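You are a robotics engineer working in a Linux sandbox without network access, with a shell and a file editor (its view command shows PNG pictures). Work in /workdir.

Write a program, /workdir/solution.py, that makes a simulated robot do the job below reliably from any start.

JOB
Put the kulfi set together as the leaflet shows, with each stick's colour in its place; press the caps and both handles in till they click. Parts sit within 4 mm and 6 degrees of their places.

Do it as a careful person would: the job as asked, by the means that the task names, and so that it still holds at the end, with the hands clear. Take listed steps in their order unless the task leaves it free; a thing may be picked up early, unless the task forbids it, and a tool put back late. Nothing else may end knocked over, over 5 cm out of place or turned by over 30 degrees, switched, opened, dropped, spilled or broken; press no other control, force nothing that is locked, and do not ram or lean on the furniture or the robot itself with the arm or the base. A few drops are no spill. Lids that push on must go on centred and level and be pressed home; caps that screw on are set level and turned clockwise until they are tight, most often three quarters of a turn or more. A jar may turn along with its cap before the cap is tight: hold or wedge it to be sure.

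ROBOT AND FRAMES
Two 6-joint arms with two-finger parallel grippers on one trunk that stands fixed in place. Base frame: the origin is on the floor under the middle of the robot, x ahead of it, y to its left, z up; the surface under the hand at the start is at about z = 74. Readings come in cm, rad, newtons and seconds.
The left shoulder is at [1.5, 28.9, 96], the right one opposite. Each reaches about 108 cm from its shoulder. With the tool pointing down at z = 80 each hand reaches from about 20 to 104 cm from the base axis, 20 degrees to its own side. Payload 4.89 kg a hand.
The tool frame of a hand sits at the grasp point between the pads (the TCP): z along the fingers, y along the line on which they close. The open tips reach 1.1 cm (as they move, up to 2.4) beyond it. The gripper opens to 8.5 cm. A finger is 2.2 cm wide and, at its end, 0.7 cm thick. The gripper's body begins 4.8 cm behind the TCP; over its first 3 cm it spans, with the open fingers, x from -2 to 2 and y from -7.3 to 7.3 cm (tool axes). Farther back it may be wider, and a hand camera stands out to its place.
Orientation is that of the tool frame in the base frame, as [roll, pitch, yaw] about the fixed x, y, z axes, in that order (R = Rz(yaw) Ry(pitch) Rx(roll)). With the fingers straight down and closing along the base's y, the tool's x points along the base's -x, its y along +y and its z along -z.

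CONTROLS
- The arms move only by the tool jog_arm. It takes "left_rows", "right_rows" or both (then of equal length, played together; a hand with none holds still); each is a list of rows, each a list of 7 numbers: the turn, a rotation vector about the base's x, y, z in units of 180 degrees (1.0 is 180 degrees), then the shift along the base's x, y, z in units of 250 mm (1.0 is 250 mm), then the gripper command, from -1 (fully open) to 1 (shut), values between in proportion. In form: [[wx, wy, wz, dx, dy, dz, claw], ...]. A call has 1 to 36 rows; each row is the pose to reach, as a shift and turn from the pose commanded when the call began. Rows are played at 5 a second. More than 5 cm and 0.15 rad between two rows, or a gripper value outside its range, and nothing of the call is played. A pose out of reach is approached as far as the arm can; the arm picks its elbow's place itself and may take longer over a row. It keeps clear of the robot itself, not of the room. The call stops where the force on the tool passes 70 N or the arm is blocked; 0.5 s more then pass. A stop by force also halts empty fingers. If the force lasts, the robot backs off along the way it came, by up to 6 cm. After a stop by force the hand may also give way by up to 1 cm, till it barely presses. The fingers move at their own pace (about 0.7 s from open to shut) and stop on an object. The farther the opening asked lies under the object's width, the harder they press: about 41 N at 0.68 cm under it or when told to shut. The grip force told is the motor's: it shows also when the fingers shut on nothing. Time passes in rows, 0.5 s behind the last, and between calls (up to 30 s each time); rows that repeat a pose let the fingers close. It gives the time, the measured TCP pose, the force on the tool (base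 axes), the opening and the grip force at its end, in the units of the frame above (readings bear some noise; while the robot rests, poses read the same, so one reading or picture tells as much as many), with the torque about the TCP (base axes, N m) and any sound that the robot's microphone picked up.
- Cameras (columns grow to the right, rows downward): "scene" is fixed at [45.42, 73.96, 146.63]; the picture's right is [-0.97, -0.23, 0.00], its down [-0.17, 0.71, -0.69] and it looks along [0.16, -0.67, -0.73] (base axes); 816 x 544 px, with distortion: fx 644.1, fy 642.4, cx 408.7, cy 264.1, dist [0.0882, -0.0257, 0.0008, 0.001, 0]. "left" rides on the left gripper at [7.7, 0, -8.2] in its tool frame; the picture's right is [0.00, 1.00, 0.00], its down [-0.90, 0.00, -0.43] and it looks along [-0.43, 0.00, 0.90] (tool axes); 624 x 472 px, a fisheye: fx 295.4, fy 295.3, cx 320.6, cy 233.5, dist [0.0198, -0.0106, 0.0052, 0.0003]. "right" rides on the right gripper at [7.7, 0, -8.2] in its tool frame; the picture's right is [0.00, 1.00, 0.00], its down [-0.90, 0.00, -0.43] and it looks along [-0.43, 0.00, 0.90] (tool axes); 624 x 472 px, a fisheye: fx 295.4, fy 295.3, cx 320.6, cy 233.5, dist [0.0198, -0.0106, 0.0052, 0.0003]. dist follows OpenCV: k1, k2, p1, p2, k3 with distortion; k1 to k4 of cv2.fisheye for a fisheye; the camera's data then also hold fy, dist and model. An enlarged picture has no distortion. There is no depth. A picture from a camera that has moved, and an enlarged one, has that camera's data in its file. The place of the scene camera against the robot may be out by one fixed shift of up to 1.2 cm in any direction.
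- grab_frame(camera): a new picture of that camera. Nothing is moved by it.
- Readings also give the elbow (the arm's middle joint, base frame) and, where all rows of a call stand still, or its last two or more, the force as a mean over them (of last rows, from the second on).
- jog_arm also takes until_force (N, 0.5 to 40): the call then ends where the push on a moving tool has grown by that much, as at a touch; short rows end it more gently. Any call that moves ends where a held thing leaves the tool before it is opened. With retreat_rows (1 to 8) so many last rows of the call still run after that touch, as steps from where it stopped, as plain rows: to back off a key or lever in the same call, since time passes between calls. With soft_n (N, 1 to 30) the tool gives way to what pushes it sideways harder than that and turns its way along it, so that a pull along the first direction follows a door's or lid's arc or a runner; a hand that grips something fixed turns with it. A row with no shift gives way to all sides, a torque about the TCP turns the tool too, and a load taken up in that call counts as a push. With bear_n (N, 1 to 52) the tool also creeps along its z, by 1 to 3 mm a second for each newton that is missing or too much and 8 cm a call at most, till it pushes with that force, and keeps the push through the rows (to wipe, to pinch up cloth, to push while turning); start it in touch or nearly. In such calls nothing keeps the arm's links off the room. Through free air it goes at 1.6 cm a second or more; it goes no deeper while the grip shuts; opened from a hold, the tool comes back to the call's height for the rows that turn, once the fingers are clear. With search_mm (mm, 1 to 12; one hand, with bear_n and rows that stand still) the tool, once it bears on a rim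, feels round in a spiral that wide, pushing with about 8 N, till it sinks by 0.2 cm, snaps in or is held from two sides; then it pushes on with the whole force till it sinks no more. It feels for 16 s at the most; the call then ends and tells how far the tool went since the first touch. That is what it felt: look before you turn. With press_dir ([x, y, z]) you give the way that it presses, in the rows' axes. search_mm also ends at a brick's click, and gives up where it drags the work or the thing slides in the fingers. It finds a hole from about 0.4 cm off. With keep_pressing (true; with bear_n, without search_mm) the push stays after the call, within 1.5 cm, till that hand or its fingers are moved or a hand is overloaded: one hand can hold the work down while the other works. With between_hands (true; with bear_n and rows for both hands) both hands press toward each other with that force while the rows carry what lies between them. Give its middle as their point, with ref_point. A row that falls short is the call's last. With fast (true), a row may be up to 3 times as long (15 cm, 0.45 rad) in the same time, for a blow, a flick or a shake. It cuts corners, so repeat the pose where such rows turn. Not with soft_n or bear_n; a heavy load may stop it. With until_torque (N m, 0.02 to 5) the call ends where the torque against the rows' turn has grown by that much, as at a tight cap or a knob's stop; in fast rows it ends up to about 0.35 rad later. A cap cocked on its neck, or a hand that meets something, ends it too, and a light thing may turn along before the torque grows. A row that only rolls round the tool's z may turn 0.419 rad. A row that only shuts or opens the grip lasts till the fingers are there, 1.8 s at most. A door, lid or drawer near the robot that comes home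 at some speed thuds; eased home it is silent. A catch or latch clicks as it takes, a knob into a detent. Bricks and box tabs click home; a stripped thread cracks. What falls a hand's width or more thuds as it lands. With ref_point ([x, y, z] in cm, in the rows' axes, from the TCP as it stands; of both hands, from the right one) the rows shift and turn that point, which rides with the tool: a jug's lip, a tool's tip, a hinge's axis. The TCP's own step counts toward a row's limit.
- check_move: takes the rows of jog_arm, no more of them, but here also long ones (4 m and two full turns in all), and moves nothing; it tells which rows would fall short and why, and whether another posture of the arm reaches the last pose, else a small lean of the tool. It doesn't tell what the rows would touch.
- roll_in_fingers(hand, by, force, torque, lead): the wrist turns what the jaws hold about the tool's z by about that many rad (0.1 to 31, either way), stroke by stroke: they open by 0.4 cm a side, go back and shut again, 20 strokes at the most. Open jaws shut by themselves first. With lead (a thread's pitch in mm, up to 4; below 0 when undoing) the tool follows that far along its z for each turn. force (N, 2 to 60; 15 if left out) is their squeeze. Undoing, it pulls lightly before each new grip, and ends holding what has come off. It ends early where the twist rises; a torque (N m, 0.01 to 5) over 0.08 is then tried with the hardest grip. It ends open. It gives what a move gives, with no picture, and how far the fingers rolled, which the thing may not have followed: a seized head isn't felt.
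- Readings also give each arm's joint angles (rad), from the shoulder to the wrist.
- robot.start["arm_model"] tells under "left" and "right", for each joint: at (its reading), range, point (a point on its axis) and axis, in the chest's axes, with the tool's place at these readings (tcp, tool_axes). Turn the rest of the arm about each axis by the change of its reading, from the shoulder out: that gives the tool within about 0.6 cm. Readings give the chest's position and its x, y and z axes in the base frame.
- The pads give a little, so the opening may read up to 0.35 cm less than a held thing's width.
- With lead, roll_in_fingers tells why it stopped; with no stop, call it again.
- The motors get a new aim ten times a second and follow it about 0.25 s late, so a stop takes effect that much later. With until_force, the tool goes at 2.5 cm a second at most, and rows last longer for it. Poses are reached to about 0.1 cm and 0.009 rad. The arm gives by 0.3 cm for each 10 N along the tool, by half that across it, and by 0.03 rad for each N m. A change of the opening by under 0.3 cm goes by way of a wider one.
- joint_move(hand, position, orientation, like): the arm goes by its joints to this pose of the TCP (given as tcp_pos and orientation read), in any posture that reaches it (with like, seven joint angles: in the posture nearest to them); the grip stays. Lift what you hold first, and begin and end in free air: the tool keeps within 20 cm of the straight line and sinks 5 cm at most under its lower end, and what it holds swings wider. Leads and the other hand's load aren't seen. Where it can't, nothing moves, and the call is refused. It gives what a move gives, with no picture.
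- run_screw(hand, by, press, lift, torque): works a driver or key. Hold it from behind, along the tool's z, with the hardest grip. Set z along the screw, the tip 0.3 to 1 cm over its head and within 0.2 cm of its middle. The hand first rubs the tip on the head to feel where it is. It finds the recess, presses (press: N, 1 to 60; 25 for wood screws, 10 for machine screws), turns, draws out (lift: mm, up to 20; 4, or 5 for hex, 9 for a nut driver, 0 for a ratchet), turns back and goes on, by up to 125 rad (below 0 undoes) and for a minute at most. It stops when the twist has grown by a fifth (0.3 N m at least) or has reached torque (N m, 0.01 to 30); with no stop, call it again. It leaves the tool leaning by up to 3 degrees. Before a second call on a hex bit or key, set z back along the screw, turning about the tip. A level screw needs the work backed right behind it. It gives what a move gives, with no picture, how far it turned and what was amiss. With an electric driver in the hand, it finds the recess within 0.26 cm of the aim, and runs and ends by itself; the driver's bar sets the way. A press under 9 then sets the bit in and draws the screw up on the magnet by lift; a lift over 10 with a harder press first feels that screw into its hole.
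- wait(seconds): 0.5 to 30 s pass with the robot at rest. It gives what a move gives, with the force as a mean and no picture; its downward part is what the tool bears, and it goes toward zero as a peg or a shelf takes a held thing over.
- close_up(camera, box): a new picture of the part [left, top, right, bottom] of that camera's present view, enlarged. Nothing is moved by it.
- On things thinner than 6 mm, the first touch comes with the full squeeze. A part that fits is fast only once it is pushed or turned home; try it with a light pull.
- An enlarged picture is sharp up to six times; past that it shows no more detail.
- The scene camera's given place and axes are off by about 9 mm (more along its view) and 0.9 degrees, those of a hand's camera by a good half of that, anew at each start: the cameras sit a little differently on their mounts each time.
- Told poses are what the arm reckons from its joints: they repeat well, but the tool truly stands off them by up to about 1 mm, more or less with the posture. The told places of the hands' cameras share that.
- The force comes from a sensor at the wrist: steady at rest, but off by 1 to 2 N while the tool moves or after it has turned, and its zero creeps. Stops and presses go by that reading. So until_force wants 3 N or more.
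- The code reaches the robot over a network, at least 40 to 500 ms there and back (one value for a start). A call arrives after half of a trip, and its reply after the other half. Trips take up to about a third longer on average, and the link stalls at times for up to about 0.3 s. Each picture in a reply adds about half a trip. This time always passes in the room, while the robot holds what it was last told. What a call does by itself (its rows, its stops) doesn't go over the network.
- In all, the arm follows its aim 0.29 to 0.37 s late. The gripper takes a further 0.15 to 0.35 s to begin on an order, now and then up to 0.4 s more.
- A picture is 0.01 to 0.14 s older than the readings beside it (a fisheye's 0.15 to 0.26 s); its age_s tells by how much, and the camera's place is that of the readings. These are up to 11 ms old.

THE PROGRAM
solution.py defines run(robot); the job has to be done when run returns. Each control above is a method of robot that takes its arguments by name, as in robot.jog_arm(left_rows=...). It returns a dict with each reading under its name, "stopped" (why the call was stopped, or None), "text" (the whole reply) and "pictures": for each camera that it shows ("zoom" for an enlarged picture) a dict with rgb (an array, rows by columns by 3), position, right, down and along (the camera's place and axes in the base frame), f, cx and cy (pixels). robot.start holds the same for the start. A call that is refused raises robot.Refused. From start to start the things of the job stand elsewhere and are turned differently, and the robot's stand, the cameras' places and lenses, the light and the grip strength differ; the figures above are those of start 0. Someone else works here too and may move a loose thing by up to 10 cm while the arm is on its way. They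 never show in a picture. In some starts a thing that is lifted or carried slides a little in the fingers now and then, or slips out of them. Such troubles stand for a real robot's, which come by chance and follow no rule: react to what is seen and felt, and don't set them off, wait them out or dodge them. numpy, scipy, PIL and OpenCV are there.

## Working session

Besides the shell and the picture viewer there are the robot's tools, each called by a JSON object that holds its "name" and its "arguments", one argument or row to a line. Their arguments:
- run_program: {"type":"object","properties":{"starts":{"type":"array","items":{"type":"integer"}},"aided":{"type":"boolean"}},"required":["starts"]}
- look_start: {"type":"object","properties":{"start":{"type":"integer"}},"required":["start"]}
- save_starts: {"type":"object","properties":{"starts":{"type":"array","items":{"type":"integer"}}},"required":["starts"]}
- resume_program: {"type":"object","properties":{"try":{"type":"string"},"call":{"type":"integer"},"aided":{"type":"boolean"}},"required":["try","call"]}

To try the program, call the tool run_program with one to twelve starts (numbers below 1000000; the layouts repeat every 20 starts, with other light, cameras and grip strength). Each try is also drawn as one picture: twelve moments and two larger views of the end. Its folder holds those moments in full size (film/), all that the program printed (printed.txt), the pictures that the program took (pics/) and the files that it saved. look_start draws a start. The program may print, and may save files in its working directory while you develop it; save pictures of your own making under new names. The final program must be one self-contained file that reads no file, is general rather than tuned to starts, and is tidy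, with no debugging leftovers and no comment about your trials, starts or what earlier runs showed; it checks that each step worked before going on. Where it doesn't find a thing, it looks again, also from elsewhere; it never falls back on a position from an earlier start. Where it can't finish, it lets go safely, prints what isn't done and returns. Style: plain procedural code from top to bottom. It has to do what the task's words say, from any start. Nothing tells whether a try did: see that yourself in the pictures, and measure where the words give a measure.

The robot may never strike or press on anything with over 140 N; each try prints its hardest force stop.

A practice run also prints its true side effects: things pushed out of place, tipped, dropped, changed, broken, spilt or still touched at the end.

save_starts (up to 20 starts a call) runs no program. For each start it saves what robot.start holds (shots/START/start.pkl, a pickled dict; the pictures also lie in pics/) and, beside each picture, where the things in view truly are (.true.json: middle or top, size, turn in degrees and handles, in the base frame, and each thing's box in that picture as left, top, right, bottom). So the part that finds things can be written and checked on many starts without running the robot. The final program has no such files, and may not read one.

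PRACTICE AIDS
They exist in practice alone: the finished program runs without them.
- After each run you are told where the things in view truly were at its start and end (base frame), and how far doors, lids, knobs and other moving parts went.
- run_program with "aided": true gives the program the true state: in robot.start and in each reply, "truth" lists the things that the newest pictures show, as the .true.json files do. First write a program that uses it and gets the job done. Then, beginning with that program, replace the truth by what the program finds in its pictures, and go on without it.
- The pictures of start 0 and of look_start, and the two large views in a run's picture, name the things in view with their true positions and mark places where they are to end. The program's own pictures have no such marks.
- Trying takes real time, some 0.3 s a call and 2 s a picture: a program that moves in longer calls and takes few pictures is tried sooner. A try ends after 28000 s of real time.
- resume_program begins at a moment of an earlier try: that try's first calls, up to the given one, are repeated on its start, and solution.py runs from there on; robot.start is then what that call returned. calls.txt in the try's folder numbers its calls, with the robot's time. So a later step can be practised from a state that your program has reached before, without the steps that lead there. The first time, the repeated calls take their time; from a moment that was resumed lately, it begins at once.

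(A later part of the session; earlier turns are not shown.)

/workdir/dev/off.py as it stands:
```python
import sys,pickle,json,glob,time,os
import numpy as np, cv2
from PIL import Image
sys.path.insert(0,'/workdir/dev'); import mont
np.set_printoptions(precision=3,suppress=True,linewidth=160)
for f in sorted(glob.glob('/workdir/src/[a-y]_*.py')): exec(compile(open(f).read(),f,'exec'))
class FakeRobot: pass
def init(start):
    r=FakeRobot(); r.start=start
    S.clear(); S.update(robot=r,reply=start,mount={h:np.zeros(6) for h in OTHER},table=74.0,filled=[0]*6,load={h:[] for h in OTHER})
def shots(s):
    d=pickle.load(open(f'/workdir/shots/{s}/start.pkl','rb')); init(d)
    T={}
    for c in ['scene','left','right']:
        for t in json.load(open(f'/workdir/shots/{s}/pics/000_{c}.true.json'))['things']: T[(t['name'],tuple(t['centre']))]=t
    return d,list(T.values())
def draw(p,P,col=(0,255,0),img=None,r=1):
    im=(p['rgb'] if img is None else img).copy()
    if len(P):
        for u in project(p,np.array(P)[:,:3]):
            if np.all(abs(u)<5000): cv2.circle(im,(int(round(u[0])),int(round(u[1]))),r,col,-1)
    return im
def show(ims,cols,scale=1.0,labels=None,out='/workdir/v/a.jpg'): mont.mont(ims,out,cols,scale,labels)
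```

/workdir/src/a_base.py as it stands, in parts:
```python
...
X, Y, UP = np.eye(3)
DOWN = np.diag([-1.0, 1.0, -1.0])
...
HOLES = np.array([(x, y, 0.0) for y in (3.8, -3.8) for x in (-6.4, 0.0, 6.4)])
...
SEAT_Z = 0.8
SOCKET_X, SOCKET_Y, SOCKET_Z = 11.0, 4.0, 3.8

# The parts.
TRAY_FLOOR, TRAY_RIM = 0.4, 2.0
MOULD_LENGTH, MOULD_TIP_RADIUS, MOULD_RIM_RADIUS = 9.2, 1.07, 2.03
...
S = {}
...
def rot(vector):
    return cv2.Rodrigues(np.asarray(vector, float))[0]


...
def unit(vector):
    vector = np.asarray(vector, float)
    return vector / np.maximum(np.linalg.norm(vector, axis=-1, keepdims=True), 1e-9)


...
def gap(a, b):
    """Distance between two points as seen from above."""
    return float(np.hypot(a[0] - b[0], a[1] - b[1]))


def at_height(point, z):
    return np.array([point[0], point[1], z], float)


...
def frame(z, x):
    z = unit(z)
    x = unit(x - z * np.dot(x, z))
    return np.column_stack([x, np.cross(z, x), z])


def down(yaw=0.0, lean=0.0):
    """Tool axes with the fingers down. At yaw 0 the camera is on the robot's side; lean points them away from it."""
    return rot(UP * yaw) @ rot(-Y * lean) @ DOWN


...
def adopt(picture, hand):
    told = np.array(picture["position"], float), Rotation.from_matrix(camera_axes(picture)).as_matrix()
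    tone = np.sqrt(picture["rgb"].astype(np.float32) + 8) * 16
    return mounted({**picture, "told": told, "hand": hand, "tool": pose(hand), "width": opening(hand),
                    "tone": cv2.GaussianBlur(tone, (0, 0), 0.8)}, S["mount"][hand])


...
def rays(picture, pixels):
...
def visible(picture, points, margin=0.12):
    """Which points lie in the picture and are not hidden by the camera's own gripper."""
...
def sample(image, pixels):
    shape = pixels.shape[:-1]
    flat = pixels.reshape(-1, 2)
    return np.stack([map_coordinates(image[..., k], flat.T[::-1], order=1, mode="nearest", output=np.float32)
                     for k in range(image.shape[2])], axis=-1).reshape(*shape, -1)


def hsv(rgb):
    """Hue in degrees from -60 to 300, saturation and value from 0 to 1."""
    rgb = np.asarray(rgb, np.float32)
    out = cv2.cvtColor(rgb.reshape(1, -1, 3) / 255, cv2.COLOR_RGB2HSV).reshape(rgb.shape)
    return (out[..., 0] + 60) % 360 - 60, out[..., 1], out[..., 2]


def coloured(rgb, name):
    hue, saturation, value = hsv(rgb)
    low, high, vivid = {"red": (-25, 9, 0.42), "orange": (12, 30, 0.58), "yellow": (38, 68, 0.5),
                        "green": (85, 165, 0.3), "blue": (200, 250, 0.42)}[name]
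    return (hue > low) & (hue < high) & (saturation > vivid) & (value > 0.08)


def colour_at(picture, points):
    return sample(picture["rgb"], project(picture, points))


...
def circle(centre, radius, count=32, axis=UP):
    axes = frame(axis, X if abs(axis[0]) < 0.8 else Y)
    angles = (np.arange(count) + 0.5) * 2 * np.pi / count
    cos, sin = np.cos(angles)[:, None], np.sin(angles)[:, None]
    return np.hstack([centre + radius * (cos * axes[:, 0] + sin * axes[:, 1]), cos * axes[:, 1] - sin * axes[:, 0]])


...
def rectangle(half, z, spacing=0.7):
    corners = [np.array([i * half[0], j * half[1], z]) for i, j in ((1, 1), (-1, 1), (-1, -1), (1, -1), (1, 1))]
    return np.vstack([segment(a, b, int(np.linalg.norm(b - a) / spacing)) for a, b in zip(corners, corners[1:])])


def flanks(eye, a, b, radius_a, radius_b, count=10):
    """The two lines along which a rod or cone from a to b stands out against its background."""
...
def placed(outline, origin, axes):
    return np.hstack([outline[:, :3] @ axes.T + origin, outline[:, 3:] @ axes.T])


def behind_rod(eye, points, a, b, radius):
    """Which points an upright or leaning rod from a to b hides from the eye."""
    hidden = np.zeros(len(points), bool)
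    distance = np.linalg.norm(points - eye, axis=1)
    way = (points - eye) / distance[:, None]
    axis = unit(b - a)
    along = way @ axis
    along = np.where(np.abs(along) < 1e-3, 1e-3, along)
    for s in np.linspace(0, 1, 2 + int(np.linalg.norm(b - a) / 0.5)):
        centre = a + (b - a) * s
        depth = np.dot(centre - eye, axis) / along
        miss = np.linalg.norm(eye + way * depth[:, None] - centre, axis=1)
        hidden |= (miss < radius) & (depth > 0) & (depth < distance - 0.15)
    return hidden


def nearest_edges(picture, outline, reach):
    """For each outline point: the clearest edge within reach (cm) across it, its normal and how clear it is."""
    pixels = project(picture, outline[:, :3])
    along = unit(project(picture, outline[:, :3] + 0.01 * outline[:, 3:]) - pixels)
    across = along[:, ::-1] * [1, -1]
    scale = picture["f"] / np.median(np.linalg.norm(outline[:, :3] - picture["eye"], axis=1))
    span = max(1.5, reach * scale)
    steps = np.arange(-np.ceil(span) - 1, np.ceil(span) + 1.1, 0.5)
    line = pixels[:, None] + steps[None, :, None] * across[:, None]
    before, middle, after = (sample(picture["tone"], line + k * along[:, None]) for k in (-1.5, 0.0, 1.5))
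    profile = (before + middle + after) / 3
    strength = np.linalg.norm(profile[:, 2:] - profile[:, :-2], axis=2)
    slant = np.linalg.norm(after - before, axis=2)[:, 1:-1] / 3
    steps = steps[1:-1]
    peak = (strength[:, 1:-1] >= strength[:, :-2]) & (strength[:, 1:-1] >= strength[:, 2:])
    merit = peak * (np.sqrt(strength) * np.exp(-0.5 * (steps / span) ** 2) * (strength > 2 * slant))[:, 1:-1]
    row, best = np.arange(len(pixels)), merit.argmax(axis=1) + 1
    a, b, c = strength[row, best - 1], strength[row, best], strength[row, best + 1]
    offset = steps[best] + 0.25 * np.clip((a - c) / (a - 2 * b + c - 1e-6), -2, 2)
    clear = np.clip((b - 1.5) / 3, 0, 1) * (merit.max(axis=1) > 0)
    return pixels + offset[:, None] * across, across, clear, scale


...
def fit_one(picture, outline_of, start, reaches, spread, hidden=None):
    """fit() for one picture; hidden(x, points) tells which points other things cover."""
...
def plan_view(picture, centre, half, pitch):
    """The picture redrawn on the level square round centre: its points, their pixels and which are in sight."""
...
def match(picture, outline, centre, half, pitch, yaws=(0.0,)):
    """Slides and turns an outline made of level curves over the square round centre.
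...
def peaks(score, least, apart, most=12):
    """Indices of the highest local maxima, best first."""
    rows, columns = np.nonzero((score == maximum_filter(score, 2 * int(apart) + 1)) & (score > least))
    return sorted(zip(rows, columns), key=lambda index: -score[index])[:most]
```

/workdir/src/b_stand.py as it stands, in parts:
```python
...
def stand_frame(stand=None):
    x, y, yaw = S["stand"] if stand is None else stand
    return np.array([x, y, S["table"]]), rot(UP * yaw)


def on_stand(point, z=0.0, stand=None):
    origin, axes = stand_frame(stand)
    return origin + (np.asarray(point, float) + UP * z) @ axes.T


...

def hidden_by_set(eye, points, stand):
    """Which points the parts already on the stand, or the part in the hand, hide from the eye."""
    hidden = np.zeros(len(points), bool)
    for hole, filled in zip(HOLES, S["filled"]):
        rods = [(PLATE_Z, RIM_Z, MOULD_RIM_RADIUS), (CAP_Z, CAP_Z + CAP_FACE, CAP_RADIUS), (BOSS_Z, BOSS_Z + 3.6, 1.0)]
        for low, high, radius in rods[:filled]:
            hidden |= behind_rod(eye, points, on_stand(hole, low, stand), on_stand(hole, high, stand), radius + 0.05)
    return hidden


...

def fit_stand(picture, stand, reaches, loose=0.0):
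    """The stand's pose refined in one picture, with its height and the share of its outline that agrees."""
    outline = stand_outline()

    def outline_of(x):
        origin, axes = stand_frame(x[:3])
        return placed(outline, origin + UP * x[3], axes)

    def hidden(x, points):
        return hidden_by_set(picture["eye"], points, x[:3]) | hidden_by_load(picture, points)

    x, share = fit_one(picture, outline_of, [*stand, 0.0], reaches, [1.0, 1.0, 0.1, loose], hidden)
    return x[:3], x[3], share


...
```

View /workdir/v/a.jpg

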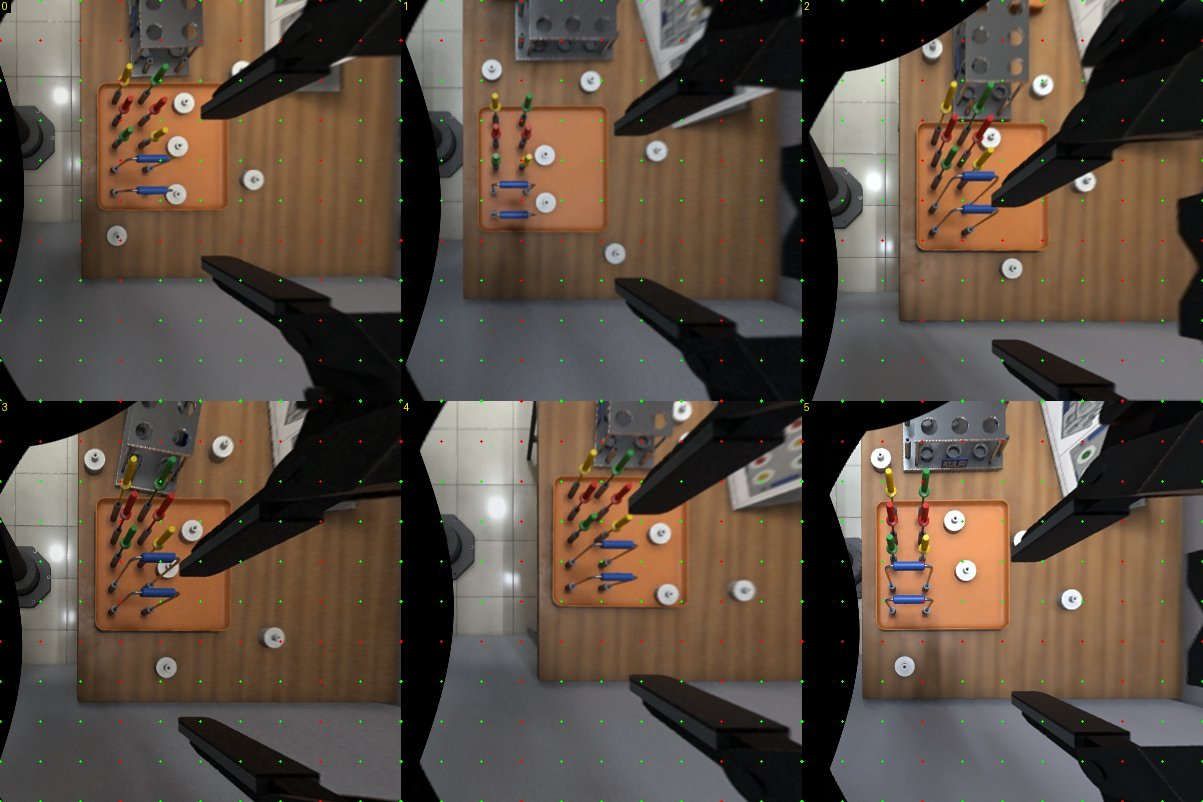

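```bash
cd /workdir; python3 - <<'E'
import re
s=open('src/a_base.py').read()
a=s.index('def behind_rod'); b=s.index('def nearest_edges')
s=s[:a]+'''def behind_rod(eye, points, a, b, radius_a, radius_b):
    """Which points the rod or cone from a to b hides from the eye."""
    length, axis = np.linalg.norm(b - a), unit(b - a)
    way, distance = unit(points - eye), np.linalg.norm(points - eye, axis=1)
    height, climb = np.dot(eye - a, axis), way @ axis
    climb = np.where(np.abs(climb) < 1e-6, 1e-6, climb)
    enter, leave = np.sort([-height / climb, (length - height) / climb], axis=0)
    enter, leave = np.maximum(enter, 0), np.minimum(leave, distance - 0.1)
    offset, drift = eye - a - axis * height, way - np.outer(climb, axis)
    depth = np.clip(-(drift @ offset) / np.maximum((drift ** 2).sum(axis=1), 1e-9), enter, np.maximum(enter, leave))
    radius = radius_a + (radius_b - radius_a) * (height + depth * climb) / length
    return (enter < leave) & (np.linalg.norm(offset + drift * depth[:, None], axis=1) < radius)


'''+s[b:]
s=s.replace("TRAY_FLOOR, TRAY_RIM = 0.4, 2.0","TRAY_FLOOR, TRAY_RIM, TRAY_HALF = 0.4, 2.0, (16.0, 15.15)")
open('src/a_base.py','w').write(s)
s=open('src/b_stand.py').read()
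a=s.index('def hidden_by_set'); b=s.index('def fit_stand')
s=s[:a]+'''def seat(kind, index, stand=None):
    """Where a part belongs on the stand: at a hole, or for a handle at an end."""
    axes = stand_frame(stand)[1]
    if kind == "handle":
        return on_stand(X * SOCKET_X * (2 * index - 1), SEAT_Z, stand), axes @ rot(UP * np.pi / 2)
    return on_stand(HOLES[index], {"mould": SEAT_Z, "cap": CAP_Z, "stick": BOSS_Z - STICK_SHAFT}[kind], stand), axes


def seated_parts(stand=None):
    parts = [(kind, seat(kind, index, stand)) for index, filled in enumerate(S["filled"]) for kind in LAYERS[:filled]]
    return parts + [("handle", seat("handle", end, stand)) for end in S["handles"]]


def hidden_by_load(picture, points):
    load = S["load"][picture["hand"]]
    if load is None:
        return np.zeros(len(points), bool)
    return hidden_by_part(picture["eye"], points, load["kind"], compose(picture["tool"], load["hold"]), 0.25)


def hidden_by_set(eye, points, stand=None):
    hidden = np.zeros(len(points), bool)
    for kind, where in seated_parts(stand):
        hidden |= hidden_by_part(eye, points, kind, where, 0.0)
    return hidden


'''+s[b:]
open('src/b_stand.py','w').write(s)
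s=open('src/a_base.py').read()
s=s.replace('''def down(yaw''','''def compose(outer, inner):
    return outer[0] + outer[1] @ inner[0], outer[1] @ inner[1]


def inverse(where):
    return -where[1].T @ where[0], where[1].T


def down(yaw''')
a=s.index('# The parts.'); b=s.index('S = {}')
s=s[:a]+'''TRAY_FLOOR, TRAY_RIM, TRAY_HALF = 0.4, 2.0, (16.0, 15.15)

# The parts, each in its own frame: upright as in the finished set, with its lowest point at the origin.
LAYERS = ("mould", "cap", "stick")
COLOURS = ("red", "yellow", "green")
MOULD_LENGTH, MOULD_TIP_RADIUS, MOULD_RIM_RADIUS = 9.2, 1.07, 2.03
CAP_RADIUS, CAP_FACE, CAP_HEIGHT, CAP_BOSS_RADIUS = 2.45, 1.2, 2.0, 0.75
STICK_LENGTH, STICK_SHAFT, STICK_GRIP_RADIUS = 10.6, 7.0, 0.68
HANDLE_HEIGHT, HANDLE_GRIP_HALF, HANDLE_GRIP_RADIUS = 11.5, 2.6, 0.7
RIM_Z = SEAT_Z + MOULD_LENGTH
CAP_Z = 9.2
BOSS_Z = CAP_Z + CAP_HEIGHT

# Their bodies as rods (from, to, radius, radius) and their sharp edges as rings (centre, axis, radius).
RODS = {
    "mould": [(0 * UP, MOULD_LENGTH * UP, MOULD_TIP_RADIUS, MOULD_RIM_RADIUS)],
    "cap": [(0 * UP, CAP_FACE * UP, CAP_RADIUS, CAP_RADIUS), (CAP_FACE * UP, 1.8 * UP, CAP_BOSS_RADIUS, CAP_BOSS_RADIUS)],
    "stick": [(0.3 * UP, STICK_SHAFT * UP, 0.24, 0.24), (STICK_SHAFT * UP, 7.15 * UP, 1.1, 1.1),
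              (7.15 * UP, 10.0 * UP, STICK_GRIP_RADIUS, STICK_GRIP_RADIUS),
              (10.0 * UP, STICK_LENGTH * UP, STICK_GRIP_RADIUS, 0.5)],
    "handle": [(HANDLE_HEIGHT * UP - HANDLE_GRIP_HALF * X, HANDLE_HEIGHT * UP + HANDLE_GRIP_HALF * X,
                HANDLE_GRIP_RADIUS, HANDLE_GRIP_RADIUS),
               *[(x * X + 0.3 * UP, x * X + 10.3 * UP, 0.25, 0.25) for x in (-SOCKET_Y, SOCKET_Y)]],
}
RINGS = {
    "mould": [(0 * UP, UP, MOULD_TIP_RADIUS), (MOULD_LENGTH * UP, UP, MOULD_RIM_RADIUS)],
    "cap": [(0 * UP, UP, CAP_RADIUS), (CAP_FACE * UP, UP, CAP_RADIUS), (CAP_HEIGHT * UP, UP, CAP_BOSS_RADIUS),
            (1.8 * UP, UP, 0.28)],
    "stick": [(0 * UP, UP, 0.17), (7.15 * UP, UP, 1.1), (STICK_LENGTH * UP, UP, 0.5)],
    "handle": [*[(HANDLE_HEIGHT * UP + x * X, X, 0.62) for x in (-HANDLE_GRIP_HALF, HANDLE_GRIP_HALF)],
               *[(x * X, UP, 0.18) for x in (-SOCKET_Y, SOCKET_Y)]],
}

# The leaflet in the frame of its colour plan: the dots' spacing, and the sheet's left, right, lower and upper edge.
PLAN_SCALE = 0.565
LEAFLET_EDGES = (-33.2, 8.4, -6.3, 23.9)

'''+s[b:]
s+='''

# ---------------------------------------------------------------- parts in pictures

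def hidden_by_part(eye, points, kind, where, margin):
    eye, points = (eye - where[0]) @ where[1], (points - where[0]) @ where[1]
    return np.any([behind_rod(eye, points, a, b, radius_a + margin, radius_b + margin)
                   for a, b, radius_a, radius_b in RODS[kind]], axis=0)


def part_outline(kind, where, eye):
    eye = (eye - where[0]) @ where[1]
    curves = [circle(centre, radius, int(12 + 12 * radius), axis) for centre, axis, radius in RINGS[kind]]
    curves += [flanks(eye, a, b, radius_a, radius_b, int(2.5 * np.linalg.norm(b - a)))
               for a, b, radius_a, radius_b in RODS[kind] if np.linalg.norm(b - a) > 1]
    return placed(np.vstack(curves), *where)


def fit_part(picture, kind, where, shift, turn, reaches, above=0.0, pivot=0.0, hidden=None):
    """A part's pose refined in one picture, and the share of its outline that agrees.

    shift and turn say how far it may be off along and about its own axes, turning at height pivot.
    What lies lower than above is taken to be out of sight.
    """
    def posed(x):
        return compose(where, (x[:3] + UP * pivot - rot(x[3:]) @ UP * pivot, rot(x[3:])))

    def covered(x, points):
        out = hidden_by_part(picture["eye"], points, kind, posed(x), -0.015) | (points[:, 2] < above)
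        return out if hidden is None else out | hidden(points)

    x, share = fit_one(picture, lambda x: part_outline(kind, posed(x), picture["eye"]), np.zeros(6), reaches,
                       [*shift, *turn], covered)
    return posed(x), share


def patch(picture, where, z, radii):
    """The colours on level rings round a part's axis."""
    points = placed(np.vstack([circle(UP * z, radius, 16) for radius in radii]), *where)[:, :3]
    seen = visible(picture, points)
    return colour_at(picture, points[seen] if seen.any() else points)


def stick_colour(picture, where):
    colours = np.vstack([patch(picture, where, z, (0.1, 0.35)) for z in (8.5, 9.3, 10.0, STICK_LENGTH)])
    shares = [coloured(colours, name).mean() for name in COLOURS]
    return COLOURS[int(np.argmax(shares))] if max(shares) > 0.55 else None


def looks_like_cap(picture, where):
    """A pale disc with a dark bore in its middle."""
    _, saturation, value = hsv(patch(picture, where, CAP_FACE, (1.5, 2.0)))
    bore = hsv(patch(picture, where, 1.8, (0.0, 0.12)))[2].min()
    return np.quantile(saturation, 0.75) < 0.3 and np.median(value) > 0.22 and bore < 0.82 * np.median(value) \\
        and np.quantile(value, 0.15) > 0.55 * np.median(value)


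def looks_like_mould_end(picture, where):
    """A plain grey disc with nothing else that is grey round it."""
    _, saturation, value = hsv(patch(picture, where, 0.0, (0.0, 0.4, 0.8)))
    around = hsv(patch(picture, where, 0.0, (2.6,)))[1]
    return np.quantile(saturation, 0.85) < 0.3 and value.min() > 0.6 * np.median(value) and np.mean(around > 0.33) > 0.4
'''
open('src/a_base.py','w').write(s)
E
cat > src/c_find.py <<'E'


# ---------------------------------------------------------------- finding things
# A thing is a dict of its kind, its pose (where), how well it was seen (share) and, for a stick, its colour.

def in_tray(point, tray):
    return np.all(np.abs((point[:2] - tray[:2]) @ rot(UP * tray[2])[:2, :2]) < TRAY_HALF)


def floor_at(point):
    return S["table"] + TRAY_FLOOR * any(in_tray(point, tray) for tray in S["trays"].values())


def find_tray(picture, centre, half):
    outline = rectangle(np.array(TRAY_HALF) - 0.1, TRAY_RIM)
    score, yaw, places = match(picture, outline, at_height(centre, S["table"]), half, 0.4, np.arange(-0.6, 0.61, 0.03))
    index = np.unravel_index(score.argmax(), score.shape)
    return np.array([*places[index][:2], yaw[index]]) if score[index] > 0.3 else None


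def ring_places(picture, rings, centre, half, pitch, least, most):
    outline = np.vstack([circle(UP * z, radius, 32) for z, radius in rings])
    score, _, places = match(picture, outline, at_height(centre, S["table"] + TRAY_FLOOR), half, pitch)
    return [at_height(places[index], floor_at(places[index])) for index in peaks(score, least, 1.5 / pitch, most)]


def find_moulds(picture, centre, half):
    """Moulds that stand on their rims."""
    found = []
    for place in ring_places(picture, [(MOULD_LENGTH, MOULD_TIP_RADIUS)], centre, half, 0.15, 0.5, 20):
        where = place + UP * MOULD_LENGTH, DOWN
        if looks_like_mould_end(picture, where):
            where, share = fit_part(picture, "mould", where, (0.3, 0.3, 0), (0, 0, 0), (0.2, 0.1))
            found.append({"kind": "mould", "where": where, "share": share})
    return [thing for thing in found if thing["share"] > 0.35]


def find_caps(picture, centre, half):
    """Caps that lie the right way up."""
    found = []
    for place in ring_places(picture, [(CAP_FACE, CAP_RADIUS)], centre, half, 0.25, 0.35, 20):
        where, share = fit_part(picture, "cap", (place, np.eye(3)), (0.4, 0.4, 0), (0, 0, 0), (0.3, 0.2, 0.1))
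        if share > 0.35 and looks_like_cap(picture, where):
            found.append({"kind": "cap", "where": where, "share": share})
    return found


def find_sticks(picture, centre, half):
    """Sticks that stand in their holders."""
    found = []
    for place in ring_places(picture, [(7.15, 1.1), (STICK_LENGTH, 0.5)], centre, half, 0.12, 0.35, 20):
        if stick_colour(picture, (place, np.eye(3))):
            where, share = fit_part(picture, "stick", (place, np.eye(3)), (0.3, 0.3, 0), (0.02, 0.02, 0), (0.2, 0.1),
                                    above=place[2] + 6.5, pivot=9.0)
            found.append({"kind": "stick", "where": where, "share": share, "colour": stick_colour(picture, where)})
    return [thing for thing in found if thing["share"] > 0.5 and thing["colour"]]


def blobs(picture, names, centre, half, pitch=0.15):
    """The patches of these colours on the level square round centre, each as an array of points."""
    points, pixels, seen = plan_view(picture, centre, half, pitch)
    image = cv2.remap(picture["rgb"], pixels, None, cv2.INTER_LINEAR)
    mask = seen & np.any([coloured(image, name) for name in names], axis=0)
    mask = cv2.morphologyEx(mask.astype(np.uint8), cv2.MORPH_CLOSE, np.ones((3, 3), np.uint8))
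    count, labels, sizes, _ = cv2.connectedComponentsWithStats(mask)
    return [points[labels == k] for k in range(1, count) if sizes[k, cv2.CC_STAT_AREA] * pitch ** 2 > 1.5]


def long_axis(points):
    """The middle, direction, length and width of a patch."""
    way = unit([*np.linalg.eigh(np.cov(points[:, :2].T))[1][:, 1], 0.0])
    along, across = points @ way, points @ np.cross(UP, way)
    return points.mean(axis=0), way, np.ptp(along), np.ptp(across)


def find_handles(picture, centre, half):
    """Handles that stand in their holders."""
    found = []
    for blob in blobs(picture, ["blue"], at_height(centre, S["table"] + TRAY_FLOOR + HANDLE_HEIGHT), half):
        middle, way, length, width = long_axis(blob)
        if 4.0 < length < 7.0 and 1.0 < width < 2.8:
            where = middle - UP * HANDLE_HEIGHT, frame(UP, way)
            where, share = fit_part(picture, "handle", where, (0.4, 0.3, 0), (0, 0, 0.05), (0.3, 0.15, 0.1),
                                    above=middle[2] - 1.0, pivot=HANDLE_HEIGHT)
            found.append({"kind": "handle", "where": where, "share": share})
    return [thing for thing in found if thing["share"] > 0.5]


def plan_dots(picture):
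    """Round spots of the sticks' colours that lie in a pale ring: a list of (pixel, radius, colour)."""
    dots = []
    ring = circle(np.zeros(3), 1.0, 16)[:, :2]
    for name in COLOURS:
        mask = coloured(cv2.GaussianBlur(picture["rgb"], (0, 0), 0.7), name).astype(np.uint8)
        for contour in cv2.findContours(mask, cv2.RETR_EXTERNAL, cv2.CHAIN_APPROX_NONE)[0]:
            pixel, radius = cv2.minEnclosingCircle(contour)
            if 2 < radius < 60 and cv2.contourArea(cv2.convexHull(contour)) > 1.4 * radius ** 2:
                _, saturation, value = hsv(sample(picture["rgb"], pixel + ring * (1.45 * radius + 1)))
                if np.quantile(saturation, 0.85) < 0.35 and np.quantile(value, 0.3) > 0.25:
                    dots.append((np.array(pixel), radius, name))
    return dots


def plan_pose(picture, pixels):
    """The pose of the colour plan whose six dots lie at these pixels, and by how much they miss it."""
    way = rays(picture, pixels)
    view = frame(way.mean(axis=0), picture["axes"][:, 0])
    flat = way @ view
    flat = flat[:, :2] / flat[:, 2:]
    _, turns, shifts, _ = cv2.solvePnPGeneric(HOLES * PLAN_SCALE, flat, np.eye(3), None, flags=cv2.SOLVEPNP_IPPE)
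    poses = [(picture["eye"] + view @ shift.ravel(), view @ rot(turn.ravel())) for turn, shift in zip(turns, shifts)]
    where = min(poses, key=lambda item: abs(item[1][2, 0]) + max(0, -item[1][2, 2]) + max(0, item[1][0, 2]))
    dots = where[0] + HOLES * PLAN_SCALE @ where[1].T
    return where, np.linalg.norm(np.cross(dots - picture["eye"], way), axis=1).max()


def find_plan(picture):
    """Reads the leaflet's view from above: the colour for each hole, and the pose of that drawing."""
    dots = plan_dots(picture)
    pixels = np.array([dot[0] for dot in dots])
    readings = []
    for a, (middle, radius, _) in enumerate(dots):
        near = [k for k, dot in enumerate(dots) if k != a and 2.5 < np.linalg.norm(dot[0] - middle) / radius < 12]
        for b, c in ((b, c) for b in near for c in near if b != c):
            right, back = pixels[b] - middle, pixels[c] - middle
            if right[0] * back[1] - right[1] * back[0] > -0.5 * np.linalg.norm(right) * np.linalg.norm(back):
                continue
            grid = middle + np.outer(np.sign(HOLES[:, 0]), right) + np.outer(HOLES[:, 1] > 0, back)
            misses = np.linalg.norm(grid[:, None] - pixels, axis=2)
            chosen = misses.argmin(axis=1)
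            if misses.min(axis=1).max() > 0.2 * np.linalg.norm(right) or len(set(chosen)) < 6:
                continue
            where, miss = plan_pose(picture, pixels[chosen])
            bar = np.array([(x, y, 0.0) for x in np.linspace(-2, 2, 9) for y in np.linspace(-8.4, -6.2, 23)])
            label = coloured(colour_at(picture, where[0] + bar * PLAN_SCALE @ where[1].T), "blue").mean()
            if miss < 0.25:
                readings.append((label + 0.01 * where[1][2, 1], [dots[k][2] for k in chosen], where))
    return max(readings, key=lambda item: item[0])[1:] if readings else None
E
sed -i "s/load={h:\[\] for h in OTHER}/load={h:None for h in OTHER},handles=[],trays={}/" dev/off.py
cat > dev/t2.py <<'E'
from off import *
ims=[];lab=[]
for s in range(20):
    d,T=shots(s); l=adopt(d['pictures']['left'],'left'); r=adopt(d['pictures']['right'],'right'); t0=time.time()
    tr=find_tray(r,np.array([65,-30,0.]),16); tl=find_tray(l,np.array([65,32,0.]),16)
    S['trays']={k:v for k,v in(('r',tr),('l',tl)) if v is not None}
    M=find_moulds(l,np.array([60,32,0.]),22); C=find_caps(r,np.array([70,-25,0.]),38); K=find_sticks(r,np.array([55,-27,0.]),20); H=find_handles(r,np.array([55,-35,0.]),22); P=find_plan(l)
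    def bad(F,n): return sum(min(gap(f['where'][0],t['centre']) for t in T if n in t['name'])>2 for f in F)
    print(s,tr,tl,'M',len(M),bad(M,'mould'),'C',len(C),'K',len(K),bad(K,'stick'),''.join(k['colour'][0] for k in K),'H',len(H),P and (''.join(c[0] for c in P[0]),P[1][0],P[1][1][:,2]),round(time.time()-t0,1))
    if s in(1,4,5,12,16,17):
        O=[part_outline(f['kind'],f['where'],r['eye']) for f in C+K+H]+[placed(rectangle(TRAY_HALF,2),np.array([*t[:2],74]),rot(UP*t[2])) for t in [tr] if t is not None]
        ims.append(draw(r,np.vstack(O),r=0)[60:400,100:624]); lab.append(str(s))
show(ims,3,1,lab)
E
cd dev; python3 t2.py
```

```text
0 [ 59.4  -27.2    0.03] [62.2  34.    0.06] M 5 0 C 4 K 6 0 gyygrr H 2 ('ryggry', array([88.927, -5.368, 80.51 ]), array([-0.87 ,  0.022,  0.493])) 0.8
1 [ 70.2 -27.2   0. ] [71.4  34.4  -0.09] M 5 0 C 6 K 6 0 yggrry H 1 None 1.0
2 [ 59.  -26.8   0. ] [59.8  36.   -0.12] M 4 0 C 4 K 4 0 yrgg H 2 None 0.8
3 [ 55.   -32.4    0.03] [57.4 26.4  0. ] M 6 0 C 6 K 3 0 gry H 0 None 0.9
4 [ 54.6 -32.    0. ] [58.6  29.6   0.06] M 6 0 C 5 K 6 0 yggryr H 2 None 1.0
5 [ 59.4 -27.2   0. ] [61.8  34.4   0.09] M 6 0 C 6 K 6 0 yyggrr H 2 None 1.0
6 [ 64.6 -28.    0. ] [64.6  34.4  -0.09] M 6 0 C 6 K 5 0 gygrr H 2 None 0.8
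7 [ 63.8  -37.6   -0.03] [66.2  23.6  -0.12] M 6 0 C 3 K 6 0 ygrrgy H 2 None 0.9
8 [ 61.4 -28.4   0. ] [64.6  32.8   0.21] M 6 0 C 5 K 6 0 yyggrr H 0 None 0.8
9 [ 69.   -26.4    0.03] [68.6  35.2   0.03] M 5 0 C 6 K 6 0 gyyrrg H 2 None 0.9
10 [ 69.8  -28.    -0.03] [73.   33.2  -0.09] M 5 0 C 4 K 6 0 yggyrr H 2 None 0.9
11 [ 59.4 -31.6   0. ] [61.   29.6  -0.06] M 6 0 C 4 K 6 0 ygyrgr H 1 ('ryggry', array([ 89.405, -11.187,  80.512]), array([-0.862, -0.102,  0.496])) 0.9
12 [ 63.8  -27.6   -0.03] [65.   36.   -0.09] M 6 0 C 6 K 6 0 ygyrrg H 1 None 1.0
13 [ 60.2 -32.4   0. ] [59.4  30.8   0.21] M 6 0 C 4 K 6 0 ygygrr H 2 None 1.1
14 [ 67.8 -27.2   0. ] [68.2  36.8   0.09] M 6 0 C 4 K 1 0 y H 0 None 0.7
15 [ 64.6 -27.2   0. ] [67.   36.   -0.09] M 6 0 C 6 K 6 0 yygrgr H 2 None 0.9
16 [ 73.4 -26.    0. ] [75.4  36.4   0.06] M 4 0 C 2 K 5 0 ggyrr H 2 None 0.9
17 [ 72.6  -36.     0.03] [73.4  28.   -0.03] M 6 0 C 3 K 4 0 ygrr H 2 None 0.9
18 [ 63.8 -32.8   0. ] [66.2 30.   0. ] M 6 0 C 7 K 6 0 yyggrr H 2 None 0.8
19 [ 54.6 -31.6   0. ] [55.   29.2   0.03] M 3 0 C 5 K 6 0 yygrrg H 2 None 0.9
```

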